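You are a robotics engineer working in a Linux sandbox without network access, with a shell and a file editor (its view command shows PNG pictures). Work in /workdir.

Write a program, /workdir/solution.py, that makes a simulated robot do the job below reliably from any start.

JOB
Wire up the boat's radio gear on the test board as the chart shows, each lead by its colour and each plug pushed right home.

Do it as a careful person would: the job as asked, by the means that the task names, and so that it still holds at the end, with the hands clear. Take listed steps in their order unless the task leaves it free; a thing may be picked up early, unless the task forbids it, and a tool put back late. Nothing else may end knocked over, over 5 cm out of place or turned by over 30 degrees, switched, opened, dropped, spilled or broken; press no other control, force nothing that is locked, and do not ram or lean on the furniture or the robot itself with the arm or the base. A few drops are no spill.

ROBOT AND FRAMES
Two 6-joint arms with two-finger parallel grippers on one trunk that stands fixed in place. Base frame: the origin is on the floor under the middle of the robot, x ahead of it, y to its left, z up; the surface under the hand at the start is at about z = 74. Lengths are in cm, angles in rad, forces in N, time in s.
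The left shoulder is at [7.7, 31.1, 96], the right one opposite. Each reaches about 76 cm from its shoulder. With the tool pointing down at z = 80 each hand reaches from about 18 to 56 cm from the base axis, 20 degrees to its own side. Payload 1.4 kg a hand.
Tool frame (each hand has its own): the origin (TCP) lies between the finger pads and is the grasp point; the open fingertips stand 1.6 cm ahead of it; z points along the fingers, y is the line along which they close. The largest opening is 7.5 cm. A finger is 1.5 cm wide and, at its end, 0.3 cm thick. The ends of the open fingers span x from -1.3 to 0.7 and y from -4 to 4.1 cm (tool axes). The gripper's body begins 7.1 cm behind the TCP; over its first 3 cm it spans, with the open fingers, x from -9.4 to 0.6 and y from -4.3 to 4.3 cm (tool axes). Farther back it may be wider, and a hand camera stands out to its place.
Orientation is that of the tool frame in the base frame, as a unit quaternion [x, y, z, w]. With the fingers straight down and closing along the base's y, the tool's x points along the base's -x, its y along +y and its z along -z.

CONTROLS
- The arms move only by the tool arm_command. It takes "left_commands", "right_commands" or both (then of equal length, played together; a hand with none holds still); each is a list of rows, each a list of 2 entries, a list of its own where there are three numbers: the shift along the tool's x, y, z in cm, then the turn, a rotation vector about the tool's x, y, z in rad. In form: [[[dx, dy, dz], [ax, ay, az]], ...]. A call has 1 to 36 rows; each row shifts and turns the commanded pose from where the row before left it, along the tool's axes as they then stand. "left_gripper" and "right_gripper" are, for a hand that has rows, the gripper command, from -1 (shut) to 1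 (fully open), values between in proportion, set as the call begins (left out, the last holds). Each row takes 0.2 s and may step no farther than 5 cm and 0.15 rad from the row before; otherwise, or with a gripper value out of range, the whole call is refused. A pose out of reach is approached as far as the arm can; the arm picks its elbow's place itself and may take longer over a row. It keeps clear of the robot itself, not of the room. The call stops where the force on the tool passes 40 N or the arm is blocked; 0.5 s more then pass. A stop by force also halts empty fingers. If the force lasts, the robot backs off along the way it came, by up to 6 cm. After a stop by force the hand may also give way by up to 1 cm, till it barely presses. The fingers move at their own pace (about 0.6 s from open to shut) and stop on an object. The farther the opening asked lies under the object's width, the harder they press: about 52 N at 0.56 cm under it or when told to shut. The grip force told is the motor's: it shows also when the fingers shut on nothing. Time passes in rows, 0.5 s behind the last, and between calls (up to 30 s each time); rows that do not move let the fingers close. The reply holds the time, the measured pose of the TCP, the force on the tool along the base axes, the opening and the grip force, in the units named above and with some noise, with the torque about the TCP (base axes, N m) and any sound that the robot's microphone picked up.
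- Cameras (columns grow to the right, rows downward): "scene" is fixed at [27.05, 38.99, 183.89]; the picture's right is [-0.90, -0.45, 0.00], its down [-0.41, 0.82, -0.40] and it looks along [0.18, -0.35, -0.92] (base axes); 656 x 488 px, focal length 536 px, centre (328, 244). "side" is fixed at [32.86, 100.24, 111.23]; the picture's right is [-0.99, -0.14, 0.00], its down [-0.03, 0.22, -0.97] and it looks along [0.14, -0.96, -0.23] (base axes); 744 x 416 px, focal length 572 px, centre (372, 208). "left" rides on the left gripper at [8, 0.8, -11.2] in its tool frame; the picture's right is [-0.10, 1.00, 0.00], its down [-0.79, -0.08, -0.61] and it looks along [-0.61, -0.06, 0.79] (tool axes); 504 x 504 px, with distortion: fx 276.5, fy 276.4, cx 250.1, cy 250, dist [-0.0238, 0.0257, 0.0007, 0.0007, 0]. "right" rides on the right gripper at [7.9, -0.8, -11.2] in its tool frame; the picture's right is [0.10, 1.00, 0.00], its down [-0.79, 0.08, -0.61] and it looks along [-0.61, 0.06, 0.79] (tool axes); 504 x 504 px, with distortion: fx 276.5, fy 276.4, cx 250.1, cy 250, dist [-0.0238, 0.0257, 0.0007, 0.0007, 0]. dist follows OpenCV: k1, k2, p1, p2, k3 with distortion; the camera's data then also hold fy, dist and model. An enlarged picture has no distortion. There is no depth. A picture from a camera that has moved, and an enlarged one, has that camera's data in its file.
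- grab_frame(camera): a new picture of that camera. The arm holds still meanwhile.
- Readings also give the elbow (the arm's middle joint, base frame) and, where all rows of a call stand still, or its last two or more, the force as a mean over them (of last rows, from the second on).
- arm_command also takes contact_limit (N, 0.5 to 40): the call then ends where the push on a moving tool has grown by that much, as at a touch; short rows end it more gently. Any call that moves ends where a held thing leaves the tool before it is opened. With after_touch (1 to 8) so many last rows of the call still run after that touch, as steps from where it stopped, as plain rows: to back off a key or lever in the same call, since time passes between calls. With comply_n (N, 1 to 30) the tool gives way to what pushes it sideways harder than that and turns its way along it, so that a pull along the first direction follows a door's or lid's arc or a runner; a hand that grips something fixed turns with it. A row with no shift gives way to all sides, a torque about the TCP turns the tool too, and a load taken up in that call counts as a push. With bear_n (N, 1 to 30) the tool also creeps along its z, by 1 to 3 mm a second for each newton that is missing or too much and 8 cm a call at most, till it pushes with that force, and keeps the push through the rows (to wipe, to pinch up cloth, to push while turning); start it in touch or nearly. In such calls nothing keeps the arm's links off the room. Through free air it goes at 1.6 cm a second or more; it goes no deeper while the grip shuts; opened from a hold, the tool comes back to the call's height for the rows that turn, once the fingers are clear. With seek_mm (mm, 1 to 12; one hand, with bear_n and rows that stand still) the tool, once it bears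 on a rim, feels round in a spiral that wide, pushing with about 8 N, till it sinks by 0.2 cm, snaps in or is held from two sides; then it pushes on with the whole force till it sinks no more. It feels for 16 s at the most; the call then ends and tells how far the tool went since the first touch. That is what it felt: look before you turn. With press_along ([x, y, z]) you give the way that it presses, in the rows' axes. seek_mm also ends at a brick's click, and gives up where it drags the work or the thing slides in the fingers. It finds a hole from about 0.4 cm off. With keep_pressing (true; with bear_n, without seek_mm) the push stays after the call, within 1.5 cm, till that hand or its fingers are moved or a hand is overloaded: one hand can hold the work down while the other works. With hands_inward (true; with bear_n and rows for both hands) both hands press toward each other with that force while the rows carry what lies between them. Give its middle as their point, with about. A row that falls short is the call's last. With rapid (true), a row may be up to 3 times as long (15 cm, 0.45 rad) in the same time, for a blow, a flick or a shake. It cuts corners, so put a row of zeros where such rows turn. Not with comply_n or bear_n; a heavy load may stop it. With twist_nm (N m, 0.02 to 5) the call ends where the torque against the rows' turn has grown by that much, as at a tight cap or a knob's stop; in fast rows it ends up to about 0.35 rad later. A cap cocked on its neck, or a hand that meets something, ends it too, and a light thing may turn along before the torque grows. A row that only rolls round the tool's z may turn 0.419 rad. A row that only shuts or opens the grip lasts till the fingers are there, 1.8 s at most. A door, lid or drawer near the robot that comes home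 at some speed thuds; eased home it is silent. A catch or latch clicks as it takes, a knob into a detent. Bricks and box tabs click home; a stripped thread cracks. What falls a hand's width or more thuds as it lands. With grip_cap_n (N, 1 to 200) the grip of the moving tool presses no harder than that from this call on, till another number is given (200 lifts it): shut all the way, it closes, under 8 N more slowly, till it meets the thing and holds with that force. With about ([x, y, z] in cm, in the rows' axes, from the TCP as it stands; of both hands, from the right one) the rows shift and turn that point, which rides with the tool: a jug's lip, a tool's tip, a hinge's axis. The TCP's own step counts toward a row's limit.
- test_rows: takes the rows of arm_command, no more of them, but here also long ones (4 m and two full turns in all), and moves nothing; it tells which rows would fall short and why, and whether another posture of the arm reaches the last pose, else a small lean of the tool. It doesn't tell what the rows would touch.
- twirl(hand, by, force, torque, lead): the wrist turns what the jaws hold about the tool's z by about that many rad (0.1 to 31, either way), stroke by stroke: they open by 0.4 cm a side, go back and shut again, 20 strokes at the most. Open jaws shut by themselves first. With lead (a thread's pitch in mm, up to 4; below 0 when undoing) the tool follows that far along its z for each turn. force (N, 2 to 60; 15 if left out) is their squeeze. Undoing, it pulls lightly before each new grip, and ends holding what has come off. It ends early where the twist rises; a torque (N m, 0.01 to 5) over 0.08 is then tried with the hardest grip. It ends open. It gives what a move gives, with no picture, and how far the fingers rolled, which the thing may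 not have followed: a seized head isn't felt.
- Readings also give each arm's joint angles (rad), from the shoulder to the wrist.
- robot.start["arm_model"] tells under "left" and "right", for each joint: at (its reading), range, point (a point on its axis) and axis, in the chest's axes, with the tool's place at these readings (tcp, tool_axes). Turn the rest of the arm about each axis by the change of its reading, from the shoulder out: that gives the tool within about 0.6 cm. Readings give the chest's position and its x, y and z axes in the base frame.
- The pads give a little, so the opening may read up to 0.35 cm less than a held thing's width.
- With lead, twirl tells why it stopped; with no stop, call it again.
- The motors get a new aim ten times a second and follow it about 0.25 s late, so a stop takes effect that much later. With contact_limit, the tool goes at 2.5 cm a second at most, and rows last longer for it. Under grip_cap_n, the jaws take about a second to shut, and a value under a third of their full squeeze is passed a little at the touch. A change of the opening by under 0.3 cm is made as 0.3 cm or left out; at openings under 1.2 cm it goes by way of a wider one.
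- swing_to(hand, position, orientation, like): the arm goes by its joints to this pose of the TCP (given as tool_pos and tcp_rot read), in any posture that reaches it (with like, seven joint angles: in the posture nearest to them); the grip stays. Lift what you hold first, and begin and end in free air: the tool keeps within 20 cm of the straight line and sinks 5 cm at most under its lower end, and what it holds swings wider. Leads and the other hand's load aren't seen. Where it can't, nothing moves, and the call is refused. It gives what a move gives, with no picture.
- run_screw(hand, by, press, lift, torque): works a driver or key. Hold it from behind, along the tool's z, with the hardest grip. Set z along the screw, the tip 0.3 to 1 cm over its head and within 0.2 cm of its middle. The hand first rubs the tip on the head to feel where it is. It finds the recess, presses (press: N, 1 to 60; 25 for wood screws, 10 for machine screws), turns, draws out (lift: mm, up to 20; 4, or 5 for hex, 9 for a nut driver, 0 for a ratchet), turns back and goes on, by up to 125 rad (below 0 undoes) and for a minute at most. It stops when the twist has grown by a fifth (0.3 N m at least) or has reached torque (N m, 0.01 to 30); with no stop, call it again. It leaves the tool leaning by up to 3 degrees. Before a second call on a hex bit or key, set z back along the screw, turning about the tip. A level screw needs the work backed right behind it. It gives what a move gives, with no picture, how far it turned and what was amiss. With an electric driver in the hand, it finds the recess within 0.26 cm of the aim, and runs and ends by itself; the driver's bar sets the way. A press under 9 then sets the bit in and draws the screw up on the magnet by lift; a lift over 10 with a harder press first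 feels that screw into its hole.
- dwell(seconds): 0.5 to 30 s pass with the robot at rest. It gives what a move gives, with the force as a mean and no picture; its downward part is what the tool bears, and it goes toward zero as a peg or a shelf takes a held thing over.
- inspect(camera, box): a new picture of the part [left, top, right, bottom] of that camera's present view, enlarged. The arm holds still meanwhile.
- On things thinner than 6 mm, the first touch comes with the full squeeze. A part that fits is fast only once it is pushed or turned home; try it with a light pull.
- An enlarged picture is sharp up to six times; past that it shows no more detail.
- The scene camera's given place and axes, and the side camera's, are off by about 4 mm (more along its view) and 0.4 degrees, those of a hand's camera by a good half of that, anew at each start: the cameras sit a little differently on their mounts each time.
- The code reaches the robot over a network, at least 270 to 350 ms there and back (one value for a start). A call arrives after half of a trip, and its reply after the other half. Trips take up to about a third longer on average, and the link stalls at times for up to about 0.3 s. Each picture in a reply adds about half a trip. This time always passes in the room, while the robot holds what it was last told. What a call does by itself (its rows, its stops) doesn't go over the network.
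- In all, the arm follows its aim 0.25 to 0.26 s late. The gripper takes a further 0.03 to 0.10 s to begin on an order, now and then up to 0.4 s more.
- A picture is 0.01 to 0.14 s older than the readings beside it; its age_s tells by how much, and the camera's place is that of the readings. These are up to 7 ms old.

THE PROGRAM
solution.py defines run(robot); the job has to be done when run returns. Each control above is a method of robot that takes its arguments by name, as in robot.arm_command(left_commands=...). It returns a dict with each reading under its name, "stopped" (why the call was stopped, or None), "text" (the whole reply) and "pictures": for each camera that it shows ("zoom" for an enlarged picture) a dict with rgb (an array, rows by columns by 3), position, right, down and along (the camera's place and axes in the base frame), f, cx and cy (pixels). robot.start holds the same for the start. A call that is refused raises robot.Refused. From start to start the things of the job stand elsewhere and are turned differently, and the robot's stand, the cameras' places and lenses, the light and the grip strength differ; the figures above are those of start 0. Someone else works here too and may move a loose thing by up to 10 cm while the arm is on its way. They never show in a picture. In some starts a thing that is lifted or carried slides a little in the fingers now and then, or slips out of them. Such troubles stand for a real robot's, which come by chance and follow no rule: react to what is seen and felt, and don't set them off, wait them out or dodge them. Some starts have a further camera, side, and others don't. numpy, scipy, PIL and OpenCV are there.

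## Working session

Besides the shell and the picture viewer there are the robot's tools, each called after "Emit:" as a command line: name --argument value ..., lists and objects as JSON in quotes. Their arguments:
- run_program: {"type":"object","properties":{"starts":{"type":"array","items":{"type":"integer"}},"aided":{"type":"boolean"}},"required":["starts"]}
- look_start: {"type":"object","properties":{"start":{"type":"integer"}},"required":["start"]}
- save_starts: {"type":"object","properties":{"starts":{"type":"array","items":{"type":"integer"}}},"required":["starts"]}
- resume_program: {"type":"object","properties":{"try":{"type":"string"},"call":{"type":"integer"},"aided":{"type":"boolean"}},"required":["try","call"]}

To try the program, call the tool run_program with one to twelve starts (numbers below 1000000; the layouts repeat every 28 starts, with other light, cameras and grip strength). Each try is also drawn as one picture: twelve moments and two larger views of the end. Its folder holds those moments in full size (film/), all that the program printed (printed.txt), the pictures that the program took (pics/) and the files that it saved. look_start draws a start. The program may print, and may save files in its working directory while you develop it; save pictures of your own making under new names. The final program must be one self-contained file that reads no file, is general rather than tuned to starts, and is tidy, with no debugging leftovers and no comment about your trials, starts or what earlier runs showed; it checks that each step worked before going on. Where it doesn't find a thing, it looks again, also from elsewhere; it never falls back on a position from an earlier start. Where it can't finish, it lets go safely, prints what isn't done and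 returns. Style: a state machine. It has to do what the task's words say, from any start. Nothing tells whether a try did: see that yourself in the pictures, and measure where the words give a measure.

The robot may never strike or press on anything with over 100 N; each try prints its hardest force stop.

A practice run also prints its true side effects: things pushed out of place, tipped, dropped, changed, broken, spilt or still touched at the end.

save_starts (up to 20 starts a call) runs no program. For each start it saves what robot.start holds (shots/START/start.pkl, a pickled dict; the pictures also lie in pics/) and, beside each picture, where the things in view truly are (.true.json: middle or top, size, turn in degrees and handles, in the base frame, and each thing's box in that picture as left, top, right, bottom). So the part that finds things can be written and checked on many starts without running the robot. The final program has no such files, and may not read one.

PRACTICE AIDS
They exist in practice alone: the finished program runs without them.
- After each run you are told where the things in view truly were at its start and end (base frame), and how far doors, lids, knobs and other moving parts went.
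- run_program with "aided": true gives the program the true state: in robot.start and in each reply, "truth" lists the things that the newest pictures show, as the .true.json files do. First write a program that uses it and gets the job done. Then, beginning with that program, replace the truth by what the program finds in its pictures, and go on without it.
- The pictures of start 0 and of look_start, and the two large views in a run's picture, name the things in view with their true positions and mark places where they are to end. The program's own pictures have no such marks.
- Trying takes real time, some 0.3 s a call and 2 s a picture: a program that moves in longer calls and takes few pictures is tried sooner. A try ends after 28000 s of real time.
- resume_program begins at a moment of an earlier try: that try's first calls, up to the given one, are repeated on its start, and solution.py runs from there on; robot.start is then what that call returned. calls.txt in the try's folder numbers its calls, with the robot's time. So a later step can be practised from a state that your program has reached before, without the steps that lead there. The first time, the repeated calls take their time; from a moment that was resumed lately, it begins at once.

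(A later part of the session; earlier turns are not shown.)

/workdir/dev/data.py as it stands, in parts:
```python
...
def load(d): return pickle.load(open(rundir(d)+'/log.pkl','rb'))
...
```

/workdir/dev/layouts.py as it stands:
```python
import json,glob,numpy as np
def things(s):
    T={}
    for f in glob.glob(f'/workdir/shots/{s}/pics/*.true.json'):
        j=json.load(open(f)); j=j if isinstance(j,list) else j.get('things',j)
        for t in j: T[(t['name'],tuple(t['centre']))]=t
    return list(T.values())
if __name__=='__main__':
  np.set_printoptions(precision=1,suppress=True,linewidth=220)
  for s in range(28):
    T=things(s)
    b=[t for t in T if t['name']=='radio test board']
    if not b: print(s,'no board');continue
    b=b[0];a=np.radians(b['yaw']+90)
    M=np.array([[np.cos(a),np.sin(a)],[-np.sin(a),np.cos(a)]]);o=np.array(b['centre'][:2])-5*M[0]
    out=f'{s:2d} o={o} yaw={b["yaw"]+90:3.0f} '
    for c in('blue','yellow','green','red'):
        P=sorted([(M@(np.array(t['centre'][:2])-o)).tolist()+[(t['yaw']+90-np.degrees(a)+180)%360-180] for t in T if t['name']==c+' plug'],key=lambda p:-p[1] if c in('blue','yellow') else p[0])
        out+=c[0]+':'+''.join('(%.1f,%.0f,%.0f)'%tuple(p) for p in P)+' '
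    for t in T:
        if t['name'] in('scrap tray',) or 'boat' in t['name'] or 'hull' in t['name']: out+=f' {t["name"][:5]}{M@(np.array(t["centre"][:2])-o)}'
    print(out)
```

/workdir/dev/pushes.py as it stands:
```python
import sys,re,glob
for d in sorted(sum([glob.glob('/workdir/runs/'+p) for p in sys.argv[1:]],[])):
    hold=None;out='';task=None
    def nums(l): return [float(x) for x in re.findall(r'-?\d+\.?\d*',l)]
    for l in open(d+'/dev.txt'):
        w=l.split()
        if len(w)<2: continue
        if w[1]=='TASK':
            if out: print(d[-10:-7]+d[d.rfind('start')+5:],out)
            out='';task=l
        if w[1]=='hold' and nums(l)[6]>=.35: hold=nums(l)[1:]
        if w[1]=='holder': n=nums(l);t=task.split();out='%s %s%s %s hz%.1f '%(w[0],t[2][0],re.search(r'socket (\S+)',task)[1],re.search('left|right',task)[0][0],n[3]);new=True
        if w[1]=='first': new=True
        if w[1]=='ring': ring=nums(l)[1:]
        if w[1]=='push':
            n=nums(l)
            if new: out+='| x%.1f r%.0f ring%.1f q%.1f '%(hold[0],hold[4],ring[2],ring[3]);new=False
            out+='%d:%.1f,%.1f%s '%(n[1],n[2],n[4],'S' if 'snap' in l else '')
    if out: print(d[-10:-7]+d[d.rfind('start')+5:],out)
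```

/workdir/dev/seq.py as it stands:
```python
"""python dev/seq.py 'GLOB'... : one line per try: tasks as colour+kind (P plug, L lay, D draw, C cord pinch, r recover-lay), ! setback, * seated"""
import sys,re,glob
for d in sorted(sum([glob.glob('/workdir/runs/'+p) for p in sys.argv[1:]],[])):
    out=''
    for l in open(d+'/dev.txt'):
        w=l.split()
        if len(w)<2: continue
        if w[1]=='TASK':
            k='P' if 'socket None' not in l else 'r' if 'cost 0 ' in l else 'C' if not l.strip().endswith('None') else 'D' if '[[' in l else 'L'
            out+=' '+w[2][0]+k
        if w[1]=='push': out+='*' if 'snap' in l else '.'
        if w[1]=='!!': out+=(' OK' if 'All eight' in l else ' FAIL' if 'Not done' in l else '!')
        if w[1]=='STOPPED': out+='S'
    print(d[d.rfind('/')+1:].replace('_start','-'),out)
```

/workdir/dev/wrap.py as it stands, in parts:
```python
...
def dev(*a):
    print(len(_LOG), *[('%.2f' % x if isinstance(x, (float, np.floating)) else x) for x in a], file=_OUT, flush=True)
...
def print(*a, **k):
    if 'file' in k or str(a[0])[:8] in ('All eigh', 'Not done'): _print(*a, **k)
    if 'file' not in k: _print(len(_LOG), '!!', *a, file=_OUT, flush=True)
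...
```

```bash
cd /workdir; ls -d runs/038*; python dev/seq.py '038*'; python dev/pushes.py '038*' | head -60
```

```text
runs/038_start0
runs/038_start17
runs/038_start18
runs/038_start19
runs/038_start20
runs/038_start22
runs/038_start24
runs/038_start26
runs/038_start27
runs/038_start44
runs/038_start49
runs/038_start81
038-0  yL bP.* bP.* yL yP* yC yC! yC yP* gD gP* rD gP* rP* rP* OK
038-17  yL bP* bP* yP* yP* gD gDS gD gP* gCS gP! gr gP* rD rP* rC! rC rP* OK
038-18  yL bP! br bP* bP!S! bP* yP.....! yr yP.* yP* gD gP.* gP* rD rP* rP* OK
038-19  yL bP* bP* yP* yP* gD gD gP* gPS! gPS! gL gC rD gP* rD rC rD FAIL
038-20  yL bP.* bL bP.* yP* yP* gD gP* gP* rD rP* rC rC rP.* OK
038-22  yL bP.....! br bP* bP* yP* yP* gD gP! gP! gD rD rP.* rP* gP.......! gr gP! gr gP! gr gP! gr gP! gP! gP! FAIL
038-24  yL bP* bP.* yP* yC yP! yr yP* gD gD gP* rD rP* rC rP* gC gC gC FAIL
038-26  yL bPS.* bL bP! br bP.....S..........S.! br bP* yP* yP* gD gP* gC gP* rD rP* rP.* OK
038-27  yL bP* bP..* yP* yP* gD gP* gP* rD rP.* rP! rP! rL rP* OK
038-44  yL bP* bP* yP* yP.* gD gD gD gP! gr! gr! grS! rD rPS* rPS! rP* gD gP* gC gL gL gC! gC FAIL
038-49  yL bP.* bP* yP* yP* gD gP* gC gP.* rD rD rPS.S.S.S.S.! rr rP* rP* OK
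038-81  yL bP* bP* yP* yP* gDS! gD gP* gP* rD rP! rr rP* rP* OK
0380 44 b5.80 r hz-0.5 | x0.1 r1 ring-0.1 q0.3 15:-0.2,-0.3 | x0.1 r1 ring-0.1 q0.3 15:1.1,0.2S 
0380 89 b12.00 l hz-0.1 | x-0.1 r-0 ring-0.2 q0.3 15:-0.3,-0.6 | x-0.1 r2 ring-0.0 q0.4 15:1.0,0.1S 
0380 157 y-22.65 r hz-0.5 | x0.1 r-1 ring-0.5 q0.4 15:0.5,0.1S 
0380 255 y0.80 r hz-0.6 | x-0.3 r1 ring-0.1 q0.2 15:0.6,0.1S 
0380 326 g23.20 l hz0.1 | x0.3 r4 ring-0.3 q0.4 15:1.3,0.1S 
0380 395 g17.00 l hz0.3 | x-0.2 r-1 ring-0.2 q0.4 15:1.1,0.2S 
0380 428 r-13.05 r hz0.1 | x-0.1 r-0 ring-0.1 q0.5 15:0.8,0.1S 
0380 465 r-4.20 r hz0.0 | x-0.1 r-2 ring-0.1 q0.4 15:0.7,0.1S 
38_17 47 b12.00 l hz-0.5 | x-0.2 r-2 ring-0.3 q0.2 15:0.9,0.1S 
38_17 82 b5.80 l hz-0.7 | x-0.3 r2 ring-0.3 q0.2 15:1.0,0.2S 
38_17 115 y0.80 r hz-0.0 | x0.1 r1 ring-0.3 q0.4 15:0.8,0.1S 
38_17 148 y-22.65 r hz0.5 | x0.1 r0 ring-0.4 q0.2 15:0.7,0.0S 
38_17 273 g23.20 l hz-0.3 | x-0.3 r-1 ring-0.3 q0.3 15:1.0,0.2S 
38_17 356 g17.00 l hz0.9 | x-0.3 r2 ring-0.0 q0.2 15:1.1,0.1S 
38_17 421 r-4.20 r hz0.0 | x-0.1 r2 ring-0.2 q0.2 15:0.7,0.0S 
38_17 490 r-13.05 r hz0.9 | x-0.1 r1 ring-0.1 q0.3 15:0.6,0.1S 
38_18 49 b5.80 r hz-0.3 
38_18 97 b12.00 l hz-0.0 | x0.1 r3 ring-0.2 q0.4 15:1.2,0.1S 
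38_18 155 b5.80 r hz-0.3 | x-0.2 r5 ring-0.1 q0.5 15:1.3,0.0S 
38_18 188 y0.80 r hz-0.2 | x-0.1 r4 ring-0.2 q0.5 15:-0.1,-1.6 | x-0.1 r4 ring-0.1 q0.4 15:-0.0,-0.0 | x-0.1 r3 ring0.0 q0.2 15:-0.1,-0.6 | x-0.1 r3 ring-0.0 q0.3 15:-0.1,-0.6 | x-0.1 r4 ring-0.2 q0.6 15:-0.1,-0.3 
38_18 280 y0.80 r hz-0.2 | x-0.0 r4 ring-0.2 q0.5 15:-0.1,0.8 | x0.1 r4 ring-0.2 q0.3 15:0.9,0.1S 
38_18 328 y-22.65 r hz0.1 | x-0.3 r3 ring-0.6 q0.4 15:0.7,0.1S 
38_18 394 g23.20 l hz-0.2 | x-0.0 r5 ring-0.2 q0.3 15:0.2,-0.5 | x-0.1 r5 ring-0.2 q0.1 15:1.3,0.0S 
38_18 436 g17.00 l hz0.7 | x0.6 r-1 ring-0.1 q0.4 15:1.5,0.1S 
38_18 505 r-4.20 r hz-0.0 | x0.1 r0 ring-0.2 q0.2 15:1.2,-0.1S 
38_18 541 r-13.05 r hz0.5 | x-0.4 r3 ring-0.1 q0.4 15:0.8,0.0S 
38_19 45 b12.00 l hz0.9 | x0.4 r-1 ring-0.2 q0.2 15:1.1,0.2S 
38_19 81 b5.80 l hz-0.6 | x-0.0 r3 ring-0.2 q0.5 15:1.2,0.1S 
38_19 114 y0.80 r hz-0.3 | x-0.0 r-1 ring-0.2 q0.4 15:0.7,0.1S 
38_19 147 y-22.65 r hz0.0 | x-0.6 r2 ring-0.6 q0.4 15:0.4,0.2S 
38_19 241 g23.20 l hz0.5 | x-0.1 r0 ring-0.4 q0.1 15:1.2,0.1S 
38_19 375 g17.00 l hz0.2 | x-0.0 r2 ring0.1 q0.3 15:1.2,0.2S 
38_20 45 b5.80 r hz0.1 | x-0.4 r0 ring-0.2 q0.4 15:-0.5,-0.9 | x-0.4 r1 ring0.1 q0.4 15:1.0,-0.1S 
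38_20 115 b12.00 l hz0.3 | x0.1 r-1 ring-0.0 q0.4 15:1.0,0.0 18:1.4,0.0S 
38_20 152 y0.80 r hz0.1 | x-0.1 r4 ring-0.1 q0.3 15:0.7,0.2S 
38_20 187 y-22.65 r hz1.1 | x0.0 r-1 ring-0.2 q0.4 15:0.6,0.2S 
38_20 253 g23.20 l hz-0.1 | x-0.3 r2 ring-0.3 q0.2 15:1.0,0.2S 
38_20 290 g17.00 l hz0.0 | x-0.3 r3 ring0.1 q0.3 15:1.5,0.1S 
38_20 361 r-4.20 r hz0.4 | x-0.3 r-1 ring-0.1 q0.4 15:0.7,0.1S 
38_20 451 r-13.05 r hz1.3 | x-0.2 r-1 ring-0.0 q0.4 15:0.4,-0.0 18:0.5,-0.0S 
38_22 44 b5.80 r hz0.1 | x-0.3 r-0 ring-0.2 q0.1 15:-0.3,-1.4 | x-0.3 r-0 ring0.2 q0.4 15:0.7,-0.2 18:1.8,-0.4 21:2.0,1.0 24:2.4,1.4 
38_22 103 b12.00 l hz0.2 | x0.2 r-1 ring0.1 q0.3 15:1.0,0.1S 
38_22 141 b5.80 l hz0.1 | x-0.0 r-0 ring-0.3 q0.4 15:1.1,0.2S 
38_22 178 y0.80 r hz0.4 | x0.0 r-2 ring-0.1 q0.2 15:0.7,0.1S 
38_22 214 y-22.65 r hz1.1 | x-0.4 r-0 ring-0.2 q0.3 15:0.6,0.1S 
38_22 384 r-4.20 r hz1.4 | x-0.5 r-2 ring-0.1 q0.1 15:-0.1,-1.6 | x-0.4 r-1 ring0.1 q0.2 15:0.7,0.1S 
38_22 431 r-13.05 r hz1.9 | x-0.3 r-1 ring0.0 q0.2 15:0.7,0.1S 
38_22 465 g23.20 l hz0.4 | x0.2 r-10 ring-0.1 q0.2 15:-0.3,-1.2 | x0.4 r5 ring-0.0 q0.2 15:0.1,-1.4 | x0.4 r5 ring-0.1 q0.1 15:0.6,-1.3 18:1.1,0.6 21:1.3,0.8 24:1.3,1.0 27:1.9,1.9 
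38_24 46 b12.00 l hz1.1 | x0.2 r4 ring-0.3 q0.2 15:1.0,0.1S 
38_24 80 b5.80 l hz-0.6 | x0.6 r3 ring-0.2 q0.3 15:0.1,-0.7 | x0.6 r3 ring-0.2 q0.4 15:1.4,-0.0S 
38_24 129 y-22.65 r hz0.5 | x0.5 r3 ring-0.7 q0.4 15:1.4,-0.1S 
38_24 220 y0.80 r hz-0.5 | x0.4 r-5 ring0.2 q0.4 15:1.4,-0.2S 
38_24 311 g23.20 l hz-0.4 | x0.1 r4 ring-0.3 q0.4 15:1.4,0.0S 
38_24 380 r-13.05 r hz-0.5 | x0.2 r0 ring0.1 q0.3 15:0.6,-0.0S 
38_24 439 r-4.20 r hz-0.4 | x-0.0 r4 ring-0.5 q0.4 15:0.8,0.5S 
38_26 47 b5.80 r hz0.2 | x-0.4 r1 ring-0.1 q0.6 15:0.6,0.2 18:1.0,0.3S 
38_26 133 b12.00 l hz-0.6 | x-0.8 r2 ring-0.2 q0.3 15:0.3,0.1 | x-0.8 r2 ring-0.1 q0.1 15:0.4,0.1 18:0.4,0.1 21:0.5,0.1 24:1.1,0.1 27:2.0,0.2 | x-0.8 r2 ring0.3 q0.3 15:0.8,-0.2 18:0.8,-0.3 21:0.7,-0.5 24:0.7,-0.5 27:0.9,-0.4 | x-0.8 r2 ring0.5 q0.1 15:0.9,0.4 18:0.9,0.2 21:1.0,0.3 24:1.0,0.3 27:1.3,1.1 
38_26 227 b12.00 l hz-0.5 | x-0.5 r2 ring-0.3 q0.4 15:0.5,0.2S 
38_26 263 y0.80 r hz-0.4 | x0.2 r7 ring-0.1 q0.3 15:0.9,0.1S 
38_26 297 y-22.65 r hz0.2 | x-0.1 r1 ring-0.3 q0.5 15:0.7,0.0S 
```

```bash
cd /workdir; cat dev/sum.sh; cat dev/fits.py; cat dev/maps.py; cat dev/plan3.py; python dev/layouts.py 2>&1 | head -70
```

```text
#!/bin/bash
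# sum.sh RUN [pattern] : compact log
grep -E "${2:- (TASK|!!|push|board|END) }" /workdir/runs/$1/dev.txt | sed -E "s/ skews.*//; s/\('spot', array\(/spot /; s/ None//g; s/ False$//; s/  +/ /g; s/\[ /[/g; s/; the commanded.*//; s/arm_command stopped: //" | cut -c1-${W:-150}
"""python dev/fits.py RUN name:call ... [RUN name:call ...] -> v/t.png with the present code's fits"""
import sys,os;sys.path.insert(0,'/workdir/dev')
from replay import *
G=current();G['dev']=lambda *a:None;np=G['np']
want={}
for arg in sys.argv[1:]:
    if ':' not in arg: run=arg;want[run]=[];continue
    name,n=arg.split(':');want[run].append((name,int(n)))
ims=[];lab=[]
for run,W in want.items():
    f=f'/tmp/cap_{run}.pkl';C=pickle.load(open(f,'rb')) if os.path.exists(f) else []
    need={n for _,n in W}-{r[0] for r in C}
    if need: C+=capture(run,keep=need);pickle.dump(C,open(f,'wb'))
    for name,n in W:
        R=[refit(G,rec,1.3) for rec in C if rec[0]==n and name in rec[1]]
        r,im,v=max(R,key=lambda x:x[0] if np.isscalar(x[0]) else x[0][1]);print(run,name,n,r);ims.append(im);lab.append(f'{run[-2:]} {n}')
tile(ims,'/workdir/v/t.png',4 if len(ims)>6 else 3,size=400 if len(ims)>6 else 504,labels=lab)
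import sys,glob,numpy as np
from PIL import Image,ImageDraw
sys.path.insert(0,'/workdir/dev');from data import rundir;d=rundir(sys.argv[1]);F=sorted(glob.glob(d+'/map*.png'))
if len(sys.argv)>2: F=[F[int(i)] for i in sys.argv[2:]]
I=[]
for f in F:
    im=Image.open(f).crop((20,40,520,250));ImageDraw.Draw(im).text((2,2),f[-6:-4],fill=(255,255,0));I.append(np.array(im))
c=min(3,len(I))
while len(I)%c: I.append(I[0]*0)
Image.fromarray(np.vstack([np.hstack(I[i:i+c]) for i in range(0,len(I),c)])).save('/workdir/v/m.png')
"""python dev/plan3.py COLOUR[,COLOUR] RUN[:call]... : next task of given leads"""
import sys;sys.path.insert(0,'/workdir/dev')
from plan2 import *
from plan2 import G
for a in sys.argv[2:]:
    run,c=(a.split(':')+[0])[:2];job=surveyed(run,int(c),load(run))
    for col in sys.argv[1].split(','):
        t=G['Lead'](job.survey,job.rig,col).next_task(4,[]);print(a,show(t))
        if t and t.spot: print('    margins',np.array([t.grip.arm.margin(p) for p in G['route'](t.grip,t.piece,t.spot,t.summits)]))
 0 o=[50.9 -3. ] yaw=  7 b:(-3.3,21,82)(-8.2,-15,-98) y:(-9.0,24,77)(-17.9,-16,-103) g:(-10.3,30,168)(25.4,22,-13) r:(-16.9,-27,161)(17.4,-38,-19)  scrap[-7.  45.2]
1 no board
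 2 o=[ 48.1 -15.9] yaw=  2 b:(-21.2,14,115)(-10.8,-19,-99) y:(-11.8,21,107)(-18.8,-16,-55) g:(-6.4,33,171)(29.8,28,-9) r:(-13.1,-38,-172)(22.6,-33,8)  scrap[-13.1  42.4]
3 no board
 4 o=[ 47.4 -10.3] yaw=  1 b:(-9.2,19,87)(-11.1,-17,-93) y:(-15.3,15,88)(-16.9,-26,-92) g:(-11.4,30,178)(25.2,29,-2) r:(-12.0,-25,177)(24.0,-27,-3)  scrap[-13.2  41.5]
 5 o=[50.4 -4.6] yaw= -3 b:(-14.7,13,93)(-13.0,-24,-87) y:(-6.6,24,90)(-6.7,-17,-90) g:(-18.7,27,-176)(17.9,30,4) r:(-9.9,-30,-171)(25.7,-24,9)  scrap[-19.   39.7]
 6 o=[ 52.2 -15. ] yaw=  9 b:(-7.0,13,81)(-12.7,-24,-99) y:(-6.6,22,73)(-18.7,-17,-107) g:(-5.6,29,176)(30.8,27,-4) r:(-22.7,-33,-178)  scrap[-7.1 42.6]
7 no board
 8 o=[47. -6.] yaw=-10 b:(-20.9,16,102)(-5.7,-17,-69) y:(-19.4,23,109)(-11.2,-17,-72) g:(-14.0,24,-167)(21.6,32,13) r:(-6.2,-33,-168)(29.2,-26,12)  scrap[-20.6  39.1]
9 no board
10 o=[48.6 -5.7] yaw= -7 b:(-13.2,9,103)(-5.1,-27,-77) y:(-18.4,13,93)(-16.6,-28,-87) g:(-22.8,30,-180)(13.8,30,0) r:(-15.0,-36,-172)(20.7,-31,8)  scrap[-20.1  39.5] launc[-8.4 55.1]
11 o=[45.8 -5.9] yaw= -3 b:(-9.0,25,96)(-5.2,-12,-84) y:(-17.6,16,90)(-17.2,-25,-90) g:(-18.1,31,-178)(18.5,32,2) r:(-13.3,-35,-168)(22.1,-28,12)  scrap[-14.5  41.2]
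12 o=[45.5 -7.4] yaw= -8 b:(-10.1,19,97)(-5.9,-17,-83) y:(-15.8,21,96)(-11.8,-20,-84) g:(-13.3,30,178)(23.3,29,-2) r:(-8.5,-32,-180)(27.6,-32,0)  scrap[-18.   41.3]
13 no board
14 no board
15 o=[48.5  2.4] yaw= -6 b:(-14.0,12,106)(-3.9,-23,-74) y:(-20.4,15,93)(-18.0,-26,-87) g:(-21.8,33,-177)(14.8,35,3) r:(-12.1,-32,179)(24.0,-33,-1)  scrap[-19.5  41.8]
16 o=[48.5 -1.1] yaw= -6 b:(-7.8,19,93)(-5.7,-18,-87) y:(-11.6,17,89)(-12.3,-24,-91) g:(-10.5,26,-173)(25.8,30,7) r:(-8.0,-31,-167)(27.0,-22,14)  scrap[-14.4  40.8]
17 o=[46.9 -3.7] yaw= -4 b:(-5.6,13,88)(-6.6,-23,-92) y:(-14.7,13,90)(-14.5,-29,-90) g:(-14.9,29,175)(21.6,26,-5) r:(-5.9,-30,172)(29.9,-35,-8)  scrap[-16.1  38.6]
18 o=[48.5 -1.3] yaw= -2 b:(-11.9,17,96)(-8.3,-20,-84) y:(-11.4,24,101)(-3.3,-16,-79) g:(-20.2,27,-172)(16.1,33,8) r:(-15.4,-36,-173)(20.4,-31,7)  scrap[-16.5  41.8]
19 o=[49.4 -4.1] yaw=  0 b:(-6.2,21,89)(-6.7,-16,-91) y:(-14.5,16,87)(-16.7,-25,-93) g:(-6.6,32,179) r:(-6.1,-31,177)  scrap[-10.9  40.1]
20 o=[ 49.9 -14.8] yaw=  7 b:(-3.5,25,83)(-8.0,-11,-97) y:(-13.0,21,95)(-9.7,-20,-85) g:(-10.7,29,178)(25.8,28,-2) r:(-10.9,-35,-177)(25.2,-33,3)  scrap[-6.4 41.9]
21 o=[45.2 -7.1] yaw= -7 b:(-11.3,21,101)(-4.4,-15,-79) y:(-17.7,18,95)(-14.1,-23,-85) g:(-19.5,31,-174)(16.9,35,6) r:(-5.8,-29,-167)(29.4,-21,13)  scrap[-16.9  41.3]
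22 no board
23 o=[ 47.9 -15. ] yaw=  4 b:(-3.8,16,84)(-7.9,-20,-96) y:(-8.8,16,82)(-14.8,-25,-98) g:(-9.4,32,174)(27.0,28,-6) r:(-15.2,-30,-178)(21.0,-29,2)  scrap[-6.5 41.6]
24 no board
25 o=[49.4  0.8] yaw= -1 b:(-14.4,6,103)(-6.2,-30,-77) y:(-14.9,26,90)(-14.9,-15,-90) g:(-6.6,24,-179)(30.0,25,1) r:(-15.7,-33,173)(20.2,-38,-7)  scrap[-16.6  39.9]
26 o=[ 46.  -11.5] yaw= -1 b:(-4.4,16,89)(-5.2,-21,-91) y:(-12.8,23,83)(-17.7,-18,-97) g:(-4.1,35,174) r:(-16.0,-31,173)(19.9,-36,-7)  scrap[-13.2  42.3]
27 o=[48.8 -5. ] yaw= -6 b:(-14.5,10,109)(-3.9,-26,-73) y:(-12.5,20,88)(-13.6,-21,-92) g:(-19.7,25,-171)(16.4,30,9) r:(-14.7,-30,-178)(21.5,-28,2)  scrap[-19.5  39.2]
```

```bash
cd /workdir; awk '$1>=180 && $1<=232' runs/038_start18/dev.txt | grep -vE '==|refit|camera shift' | cut -c1-150 | head -70
```

```text
180 shut [ 0.05  0.13 -0.09] 1.04
182 hold [-0.11 -0.05  0.09] [-0.05  4.17] 0.79 1.04
184 gate 0.62 [-0.24 -0.1   0.1 ] [0.46 0.29 0.38]
185 hold [-0.12 -0.22  0.05] [0.14 4.41] 0.79 1.04
188 holder [-0.43 -0.22 -0.22] [ 1.8 17.2  6.6]
189 first [-3.3  -0.12  0.44]
190 hold [-0.13 -0.24  0.06] [0.03 3.91] 0.86 1.04
190 ring [ 0.05 -0.37 -0.09] 0.68
192 hold [-0.07 -0.25  0.04] [-0.01  4.05] 0.83 1.04
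192 ring [ 0.04 -0.41 -0.22] 0.46
192 run [-0.53  0.02  0.11]
194 push 15 [-0.14 -0.3  -1.57]  [-0.41 -0.19 -0.24]
195 first [-3.23 -0.84 -1.76]
196 hold [-0.12 -0.18  0.08] [-0.03  3.59] 0.81 1.08
196 ring [ 0.03 -0.33 -0.02] 0.67
197 run [-0.19  0.52  0.43]
198 run [-0.29  0.23  0.62]
200 hold [-0.06 -0.25  0.07] [0.04 4.08] 0.81 1.08
200 ring [ 0.01 -0.4  -0.14] 0.44
200 run [-0.85 -0.26  0.02]
201 run [-0.13  0.4   0.94]
202 run [-0.39 -0.1   0.48]
203 run [-0.92 -0.45 -0.06]
204 run [-0.55  0.12  0.27]
205 run [-0.59  0.03  0.12]
207 push 15 [-0.03  0.09 -0.03]  [-0.4  -0.19 -0.24]
208 first [-3.95 -0.58 -1.95]
209 hold [-0.14 -0.25  0.05] [-0.06  2.87] 0.81 1.08
209 ring [-0.01 -0.32  0.01] 0.89
210 run [-0.29  0.22  0.43]
212 hold [-0.09 -0.24  0.06] [0.03 3.37] 0.83 1.08
212 ring [-0.01 -0.28  0.02] 0.18
212 run [-0.33 -0.03  0.29]
213 run [-0.11  0.49  0.99]
214 run [-0.59  0.    0.4 ]
215 run [-0.7  -0.1   0.26]
216 run [-0.55  0.05  0.39]
217 run [-0.53  0.13  0.19]
218 run [-0.63 -0.02  0.06]
220 push 15 [-0.11  0.26 -0.63]  [-0.38 -0.19 -0.25]
221 first [-3.93 -0.85 -2.25]
222 hold [-0.   -0.16  0.13] [-0.25  3.64] 0.76 1.08
222 ring [-0.01 -0.34  0.03] 0.79
223 run [-0.15  0.41  0.78]
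224 run [-0.22  0.52  0.82]
226 hold [-0.08 -0.22  0.05] [-0.17  3.47] 0.83 1.08
226 ring [-0.02 -0.5  -0.01] 0.31
226 run [-0.77  0.07  0.23]
227 run [-0.41  0.16  0.56]
228 run [-0.44 -0.07  0.37]
229 run [-0.72  0.1   0.27]
230 run [-0.53 -0.09 -0.07]
232 push 15 [-0.1  -0.36 -0.56]  [-0.36 -0.17 -0.24]
```

```bash
cd /workdir; awk '$1>=378 && $1<=405' runs/038_start49/dev.txt | grep -vE '==|refit|camera shift' | cut -c1-250 | head -40
```

```text
378 down [ 0.04  0.08 -0.09] [-1.6, 2.7, 6.1]
379 shut [ 0.02 -0.01 -0.18] 1.06
381 hold [0.1  0.04 0.09] [0.22 1.85] 0.67 1.06
383 gate 0.65 [-0.24 -0.2  -0.68] [ 0.57 -0.43 -0.35]
384 hold [ 0.14 -0.01  0.09] [0.15 1.96] 0.60 1.06
387 holder [0.59 0.24 0.83] [  1.8  -23.03   6.5 ]
388 first [-3.23  0.6   0.37]
389 hold [ 0.21 -0.02  0.08] [-0.32  2.28] 0.67 1.06
389 ring [ 0.01 -0.26 -0.22] 0.47
390 first [-2.34  0.3  -0.02]
391 hold [ 0.16 -0.07  0.09] [-0.4   2.19] 0.67 1.06
391 ring [-0.02 -0.32 -0.23] 1.00
392 run [-0.21 -0.59  0.42]
394 hold [ 0.2  -0.03  0.09] [-0.24  2.07] 0.64 1.06
394 ring [-0.01 -0.28 -0.24] 0.42
394 run [-0.62 -0.06 -0.02]
396 STOPPED arm_command stopped in row 8 (right hand): the arm was blocked (hand on something outside); the commanded pose is now the measured one
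397 push 15 [0.12 0.08 0.11]  [0.56 0.31 0.83]
398 first [-3.84  1.11 -2.5 ]
399 hold [ 0.2  -0.03  0.12] [-0.32  3.36] 0.71 1.06
399 ring [-0.01 -0.3  -0.03] 0.61
400 run [-0.09 -0.67  1.08]
401 run [-0.25 -0.15  0.78]
402 run [-0.46  0.03  0.55]
403 run [-0.7   0.02  0.36]
404 run [-0.65  0.07  0.35]
```

```bash
cd /workdir; python dev/fits.py 038_start18 plug:190 ring:190 plug:192 ring:192 plug:200 ring:200 plug:212 ring:212 2>&1 | tail -12
```

```text
038_start18 plug 190 (array([-0.13, -0.24,  0.06,  0.  ,  0.07]), np.float64(0.8571428571428571))
038_start18 ring 190 (array([0.05, 0.43, 3.61]), np.float64(0.6805555555555556))
038_start18 plug 192 (array([-0.08, -0.25,  0.04, -0.  ,  0.07]), np.float64(0.8333333333333334))
038_start18 ring 192 (array([0.04, 0.39, 3.48]), np.float64(0.4583333333333333))
038_start18 plug 200 (array([-0.06, -0.25,  0.07,  0.  ,  0.07]), np.float64(0.8095238095238095))
038_start18 ring 200 (array([0.01, 0.4 , 3.56]), np.float64(0.4444444444444444))
038_start18 plug 212 (array([-0.09, -0.24,  0.06,  0.  ,  0.06]), np.float64(0.8333333333333334))
038_start18 ring 212 (array([-0.01,  0.58,  3.79]), np.float64(0.16666666666666666))
```

View /workdir/v/t.png

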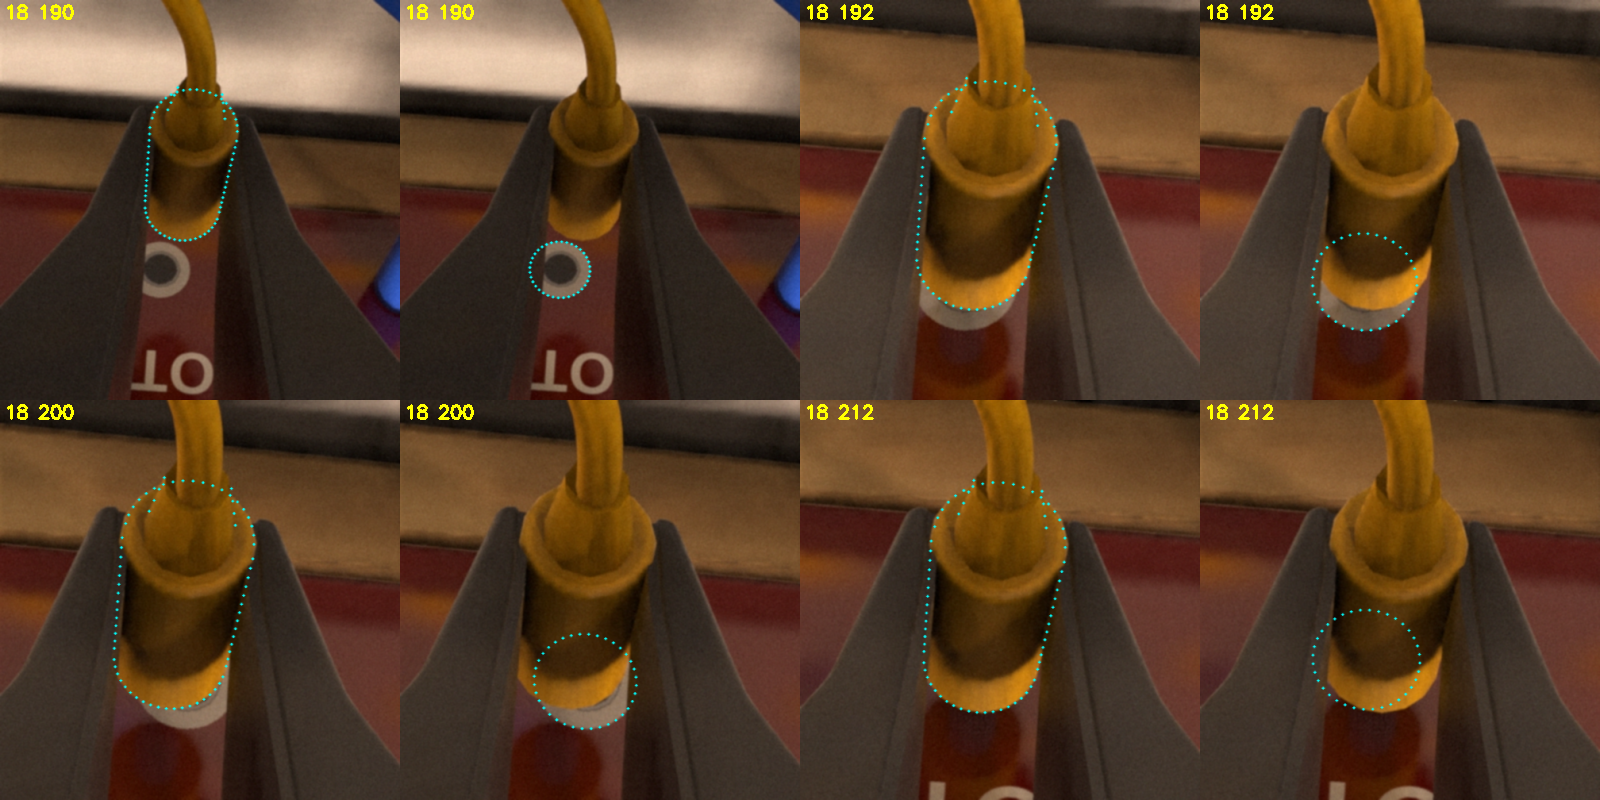

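```bash
cd /workdir; cat > /tmp/hs.py <<'E'
import re,glob,numpy as np
rows=[]
for f in sorted(glob.glob('runs/03[38]_start*/dev.txt')):
    h=None
    for l in open(f):
        n=lambda s:[float(x) for x in re.findall(r'-?\d+\.?\d*(?:e-?\d+)?',s)]
        if ' TASK ' in l: side='left' if 'left' in l else 'right'
        if ' holder ' in l:
            v=n(l);h=np.array(v[1:4]);spot=v[4:7];first=True
        if ' push ' in l and h is not None and first:
            v=n(l);a=np.array(v[-3:]);first=False
            rows.append((side,spot[1],*h,*(a-h),f[5:16],int(v[0])))
for side in('left','right'):
    R=[r for r in rows if r[0]==side]
    for lo,hi in((-30,-19),(-19,-8),(-8,9),(9,20),(20,30)):
        S=np.array([r[2:8] for r in R if lo<r[1]<=hi])
        if len(S): print('pusher',side,lo,hi,len(S),'set',S[:,:3].mean(0).round(2),S[:,:3].std(0).round(2),'slide',S[:,3:].mean(0).round(2),S[:,3:].std(0).round(2),'minx',(S[:,0]+S[:,3]).min().round(2))
for r in rows:
    if np.linalg.norm(r[5:8])>0.7: print(r[0],np.round(r[1:8],2),r[8:])
E
python /tmp/hs.py
```

```text
pusher left -30 -19 1 set [0.59 0.24 0.83] [0. 0. 0.] slide [-0.03  0.07  0.  ] [0. 0. 0.] minx 0.56
pusher left -19 -8 16 set [ 0.06  0.08 -0.14] [0.19 0.1  0.42] slide [-0.24 -0.23 -0.41] [0.39 0.26 0.53] minx -0.94
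pusher left -8 9 50 set [0.03 0.18 0.07] [0.23 0.13 0.46] slide [-0.24 -0.28 -0.48] [0.39 0.31 0.54] minx -1.22
pusher right -8 9 38 set [ 0.12 -0.23  0.54] [0.29 0.14 0.51] slide [ 0.03  0.13 -0.25] [0.28 0.19 0.38] minx -0.31
pusher right 9 20 36 set [-0.04 -0.1   0.08] [0.23 0.11 0.43] slide [ 0.02  0.02 -0.11] [0.25 0.11 0.28] minx -0.55
pusher right 20 30 14 set [ 0.   -0.11 -0.08] [0.24 0.08 0.35] slide [-0.2   0.01 -0.18] [0.42 0.1  0.38] minx -0.92
right [23.5   0.54 -0.34  0.88 -1.46  0.1  -1.44] ('033_start10', 54)
left [ 2.47  0.17  0.37  0.43 -0.71 -0.76 -1.14] ('033_start10', 444)
left [-0.97  0.16  0.14 -0.18 -0.41 -0.63 -0.61] ('033_start10', 479)
left [-4.4  -0.03  0.08 -0.48 -0.51 -0.57 -1.02] ('033_start12', 129)
right [17.2   0.5  -0.15  0.53 -0.67  0.23 -1.39] ('033_start12', 162)
left [ 2.47 -0.02  0.19 -0.43 -1.2  -1.16 -1.17] ('033_start12', 279)
left [-0.97  0.26  0.32  0.42 -1.11 -1.   -1.88] ('033_start12', 321)
right [15.43  0.31 -0.06  0.3  -0.73  0.39 -0.68] ('033_start12', 384)
right [ 5.9   0.16 -0.28  0.66 -0.25  0.25 -0.74] ('033_start12', 415)
left [-10.3    0.26   0.21   0.64  -0.59  -0.5   -1.53] ('033_start13', 146)
right [-4.4   0.75 -0.41  1.8  -0.96  0.6  -1.95] ('033_start13', 232)
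left [-15.85   0.49   0.21   0.7   -1.13  -0.75  -1.65] ('033_start13', 294)
left [-4.4   0.44  0.    0.76 -1.12 -0.79 -1.55] ('033_start13', 398)
left [-10.3    0.17   0.13  -0.17  -1.11  -0.8   -1.06] ('033_start15', 157)
left [-4.4   0.14  0.17  0.33 -0.88 -0.78 -1.03] ('033_start15', 513)
left [-0.97  0.45  0.39  0.91 -0.64 -0.61 -1.53] ('038_start17', 363)
right [ 5.9   0.37 -0.26  0.93 -0.21  0.25 -0.85] ('038_start17', 496)
left [-4.4   0.26  0.38  0.74 -0.42 -0.46 -1.25] ('038_start18', 446)
left [-4.4   0.32  0.39  0.91 -0.42 -0.46 -1.12] ('038_start19', 55)
left [ 5.9   0.12  0.31  0.45 -0.34 -0.53 -0.59] ('038_start19', 248)
left [-4.4   0.32  0.25  0.22 -0.72 -0.66 -0.5 ] ('038_start19', 385)
left [-4.4   0.47  0.33  1.14 -0.98 -0.58 -1.79] ('038_start24', 54)
left [-14.     0.18   0.11  -0.63  -0.36  -0.17  -0.63] ('038_start24', 88)
right [-0.97  0.27 -0.25  0.48 -0.14  0.33 -0.74] ('038_start24', 137)
left [ 2.47 -0.13  0.18 -0.37 -0.81 -0.69 -0.91] ('038_start24', 318)
right [23.5  -0.11 -0.06  0.21 -0.69 -0.25 -0.45] ('038_start26', 55)
right [23.5   0.36 -0.13  0.15 -0.6   0.   -0.44] ('038_start27', 54)
right [17.2   0.02 -0.11  1.01 -0.3  -0.15 -0.78] ('038_start27', 142)
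left [ 2.47  0.15  0.33  0.54 -0.3  -0.37 -0.79] ('038_start27', 239)
left [-0.97  0.24  0.31  0.27 -0.57 -0.58 -0.47] ('038_start27', 274)
right [ 5.9   0.53 -0.34  1.17 -0.29  0.29 -0.95] ('038_start27', 438)
left [ 2.47  0.35  0.41  0.88 -0.35 -0.46 -1.04] ('038_start81', 246)
left [-0.97  0.44  0.32  0.92 -0.59 -0.55 -1.16] ('038_start81', 279)
```

```bash
cd /workdir; grep -E ' (push|holder|!!|board) ' runs/038_start22/dev.txt | sed -E 's/ skews.*//' | awk '$1<90 || ($1>450 && $1<520)' | cut -c1-130; echo; awk '$1>=128 && $1<=200' runs/038_start26/dev.txt | grep -E ' (push|holder|!!|STOPPED|hold) ' | cut -c1-130
```

```text
5 board [52.26 -9.99] -10.30
28 board [51.3  -9.76] -8.09
44 holder [-0.29 -0.18  0.13] [ 1.8  23.5   7.05]
55 push 15 [-0.26  0.04 -1.41]  [-0.39  0.06  0.08]
65 push 15 [ 0.72  0.18 -0.22]  [-1.43  0.31 -1.56]
66 push 18 [ 1.8   0.13 -0.39]  [-1.11  0.27 -1.23]
67 push 21 [ 1.99 -0.25  0.96]  [-1.06  0.29 -1.36]
68 push 24 [2.36 0.41 1.35]  [-0.91  0.29 -1.41]
68 !! push_home: the board gives way
86 board [ 58.1  -10.64] -22.62
465 holder [0.22 0.46 0.36] [1.8  2.47 7.  ]
478 push 15 [-0.31  0.05 -1.24]  [0.36 0.65 0.36]
487 push 15 [ 0.14 -0.34 -1.43]  [0.48 0.61 0.33]
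496 push 15 [ 0.55  0.09 -1.26]  [0.51 0.63 0.33]
497 push 18 [1.07 0.15 0.6 ]  [0.61 0.58 0.34]
498 push 21 [1.28 0.23 0.79]  [0.52 0.68 0.36]
499 push 24 [1.29 0.3  1.01]  [0.62 0.62 0.34]
500 push 27 [1.85 0.34 1.9 ]  [0.67 0.56 0.37]
508 !! approach: the socket does not show

130 hold [-0.75  0.01 -0.13] [0.28 1.86] 0.50 1.10
133 holder [ 0.05  0.05 -0.6 ] [ 1.8 -4.4  7. ]
135 hold [-0.82  0.06 -0.12] [-0.24  1.48] 0.55 1.10
138 hold [-0.79  0.06 -0.15] [-0.46  1.8 ] 0.67 1.10
142 push 15 [0.34 0.05 0.14]  [ 0.04  0.01 -0.67]
144 hold [-0.75  0.05 -0.17] [-0.3  2.1] 0.60 1.10
149 hold [-0.8   0.06 -0.14] [-0.39  1.81] 0.74 1.10
152 push 15 [0.39 0.12 0.06]  [ 0.04 -0.   -0.67]
153 push 18 [0.39 0.11 0.05]  [ 0.04  0.01 -0.68]
154 push 21 [0.5  0.12 0.06]  [ 0.07  0.02 -0.68]
155 push 24 [1.11 0.18 0.09]  [ 0.32  0.05 -0.67]
156 STOPPED arm_command stopped in row 17 (left hand): the force on the tool passed its limit at 40 N (the readings are from after
157 push 27 [1.98 0.35 0.22]  [ 0.7   0.07 -0.71]
159 hold [-0.7   0.06 -0.17] [-0.52  1.67] 0.60 1.10
161 hold [-0.82  0.06 -0.13] [-0.62  1.19] 0.57 1.10
163 hold [-0.78  0.08 -0.13] [-0.6   1.66] 0.50 1.10
165 hold [-0.8   0.03 -0.13] [-0.54  1.21] 0.48 1.10
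168 hold [-0.76  0.05 -0.13] [-0.37  1.74] 0.71 1.10
172 push 15 [ 0.84  0.39 -0.16]  [ 0.69  0.07 -0.72]
173 push 18 [ 0.8   0.46 -0.3 ]  [ 0.7   0.07 -0.73]
174 push 21 [ 0.72  0.52 -0.49]  [ 0.7   0.06 -0.72]
175 push 24 [ 0.67  0.61 -0.54]  [ 0.7   0.07 -0.72]
176 push 27 [ 0.87  0.69 -0.36]  [ 0.71  0.01 -0.68]
178 hold [-0.76  0.07 -0.18] [0.14 1.67] 0.69 1.10
180 hold [-0.77  0.06 -0.16] [-0.42  1.46] 0.55 1.10
182 hold [-0.71  0.05 -0.17] [-0.3   1.63] 0.60 1.10
184 hold [-0.82  0.05 -0.15] [-0.33  1.31] 0.60 1.10
187 hold [-0.8   0.07 -0.14] [-0.36  1.62] 0.71 1.10
190 push 15 [0.94 0.16 0.37]  [ 0.7   0.01 -0.69]
191 push 18 [0.94 0.28 0.17]  [ 0.71  0.01 -0.68]
192 push 21 [0.99 0.31 0.29]  [ 0.71  0.02 -0.68]
193 push 24 [0.99 0.31 0.27]  [ 0.71  0.   -0.68]
194 STOPPED arm_command stopped in row 21 (left hand): the arm was blocked; the commanded pose is now the measured one
195 push 27 [ 1.27 -0.04  1.05]  [ 0.72 -0.   -0.68]
197 hold [-0.84  0.05 -0.18] [-0.24  6.38] 0.55 1.10
197 !! approach: the plug sits badly in the fingers
```

```bash
cd /workdir; for a in 17:318:326 22:528:537 44:272:280 22:270:278 22:290:297 27:362:372 17:200:206 17:294:300; do IFS=: read s a b <<< $a; echo "--- $s"; awk -v a=$a -v b=$b '$1>=a && $1<=b' runs/038_start$s/dev.txt | grep -vE '==|refit|camera shift|seated\?|view|wall' | sed -E 's/ skews.*//'| cut -c1-170; done
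```

```text
--- 17
318 hover 0.38 [-1.24 -0.22  0.21] [-18.94  -1.13]
319 above [0.25 0.57 0.17]
320 above [0.01 0.43 0.09]
321 above [-0.25  0.09 -0.1 ]
322 down [ 0.11 -0.03 -0.34] [-0.7, 0.3, 3.5]
323 shut [-0.18  0.09 -0.35] 1.09
325 hold [-0.16  0.01 -0.06] [ 0.35 -2.6 ] 0.28 1.09
325 !! take: the plug does not show between the fingers
326 TASK green [-11.37  30.76] 65.00 left [35.  0.  0.] False 3.20 cost 0 socket None ('spot', array([-15.8,  17.4]), 60) () None
--- 22
529 hover 0.78 [-0.6  -0.09  1.07] [-0.23  7.06]
530 above [0.15 0.14 0.28]
531 above [0.14 0.11 0.15]
532 down [-0.03 -0.05 -0.63] [-0.8, 1.9, 5.2]
533 down [-0.05 -0.06 -0.73] [-3.1, 1.6, 8.4]
534 shut [ 0.17  0.12 -0.71] 1.08
536 hold [ 0.3  -0.02  0.04] [-1.3  -0.32] 0.26 1.08
536 !! take: the plug does not show between the fingers
537 TASK green [-14.82  19.96] -12.00 left [35.  0.  0.] False 3.20 cost 0 socket None ('spot', array([-13. ,  20.2]), 12) () None
--- 44
272 hover 0.87 [0.37 0.15 0.78] [0.85 1.5 ]
273 above [-0.29 -0.14 -0.06]
274 above [-0.39 -0.14 -0.32]
275 above [ 0.26 -0.04  0.13]
276 down [0.84 0.3  0.45] [-0.5, 0.7, 4.7]
277 shut [0.98 0.32 0.54] 1.09
279 hold [ 0.28 -0.1   0.06] [2.86 0.77] 0.12 1.09
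279 !! take: the plug does not show between the fingers
280 TASK green [ 1.45 30.4 ] -29.00 left [35. 14.  0.] False 3.20 cost 0 socket None ('spot', array([ -7.4, -13.4]), -84) () None
--- 22
270 hover 0.86 [-0.31 -1.34  1.11] [ 1.09 -1.48]
271 above [0.08 0.64 0.43]
272 above [-0.65 -0.06 -1.16]
273 above [-0.35 -0.11 -0.78]
274 above [-0.07 -0.08 -0.15]
275 down [0.93 0.08 1.43] [-0.7, -1.4, 1.7]
276 shut [0.91 0.05 1.39] 0.00
277 !! take: the fingers have not got it alone (opening 0.0 cm)
--- 22
290 above [-0.22  0.63 -0.33]
291 above [-0.37 -0.04 -0.49]
292 above [-0.26 -0.03 -0.34]
293 above [0.53 0.02 0.6 ]
294 down [ 0.42 -0.03  0.84] [-1.1, 0.7, 1.0]
295 shut [0.78 0.02 1.14] 0.00
296 !! take: the fingers have not got it alone (opening 0.0 cm)
--- 27
362 board [49.54 -5.15] -6.37
362 plugs r(-16.0,-20.8,-12|1.28) seated [5.8, 12.0, 0.8, -22.65, 23.2, 17.0, -4.2]
362 TASK red [-16.  -20.8] -12.00 right [ 35.  -7. -12.] False 3.20 cost 1.42 socket -13.05 None () None
367 hover 0.86 [-0.12 -0.13 -0.08] [4.39 0.87]
368 above [0.21 0.18 2.02]
369 above [0.24 0.19 2.02]
370 above [0.22 0.18 2.01]
371 above [0.21 0.17 2.  ]
371 !! take: the hand does not get to the plug
--- 17
202 hover 0.83 [-1.3  -0.28 -0.08] [0.9  0.16]
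203 above [ 0.01 -0.05  0.02]
204 down [-0.04 -0.    0.18] [0.4, -1.0, 9.9]
205 STOPPED arm_command stopped in row 1 (left hand): the force on the tool passed its limit at 40 N (the readings are from after the stop); the commanded pose is now the
206 shut [-0.76  0.42  0.19] 1.09
--- 17
297 above [0.14 0.25 0.01]
298 down [-0.15  0.31 -0.1 ] [-5.5, -1.6, 28.8]
299 STOPPED arm_command stopped in row 1 (left hand): the force on the tool passed its limit at 40 N (the readings are from after the stop); the commanded pose is now the
300 shut [0.05 0.4  0.01] 0.19
```

```bash
cd /workdir; python dev/fits.py 038_start17 plug:318 plug:325 038_start22 plug:536 plug:561 038_start44 plug:272 plug:279 2>&1 | tail -12; python - <<'E'
import pickle
L=pickle.load(open('runs/038_start27/log.pkl','rb'))
for i in (366,368,369): print(i,L[i][0],L[i][2]['text'][:330].replace('\n',' | '))
E
```

```text
038_start17 plug 318 (array([-9.64, 30.42,  0.78,  1.14, -0.02]), np.float64(0.3815789473684211))
038_start17 plug 325 (array([-0.16,  0.01, -0.06,  0.01, -0.05]), np.float64(0.27906976744186046))
038_start22 plug 536 (array([ 0.3 , -0.02,  0.04, -0.02, -0.01]), np.float64(0.2619047619047619))
038_start22 plug 561 (array([-0.12,  0.03,  0.01,  0.01,  0.04]), np.float64(0.2857142857142857))
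038_start44 plug 272 (array([ 2.57, 30.35,  1.39, -0.93,  0.03]), np.float64(0.868421052631579))
038_start44 plug 279 (array([ 0.27, -0.1 ,  0.05,  0.05, -0.  ]), np.float64(0.09523809523809523))
366 arm_command time_s: 772.4 | left_tool_pos: [28.45, 34.26, 100.82] | left_tcp_rot: [-0.012, 0.991, 0.027, 0.13] | left_contact_force: [1.3, 0.8, 1.7] | left_mean force: [1.41, 0.31, 1.05] | left_ft_torque: [-0.01, 0.0, 0.02] | left_grip_width: 0.0 | left_grasp_force: 41.4 | left_joint angles: [-0.15, -0.237, 0.0, 1.909, 1.204, 1.588, -0.129] | left_elbow: [1.
368 arm_command time_s: 774.7 | left_tool_pos: [28.43, 34.26, 100.8] | left_tcp_rot: [-0.012, 0.991, 0.027, 0.13] | left_contact_force: [0.4, -0.7, 1.2] | left_ft_torque: [0.04, 0.01, 0.02] | left_grip_width: 0.0 | left_grasp_force: 40.9 | left_joint angles: [-0.15, -0.239, 0.0, 1.911, 1.204, 1.588, -0.129] | left_elbow: [1.81, 29.42, 121.7] | right_tool_pos: [3
369 arm_command time_s: 775.8 | left_tool_pos: [28.43, 34.26, 100.8] | left_tcp_rot: [-0.012, 0.991, 0.027, 0.13] | left_contact_force: [1.4, 0.1, -0.1] | left_ft_torque: [0.02, -0.02, 0.03] | left_grip_width: 0.0 | left_grasp_force: 42.0 | left_joint angles: [-0.15, -0.239, 0.0, 1.911, 1.204, 1.588, -0.129] | left_elbow: [1.81, 29.42, 121.7] | right_tool_pos: [
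```

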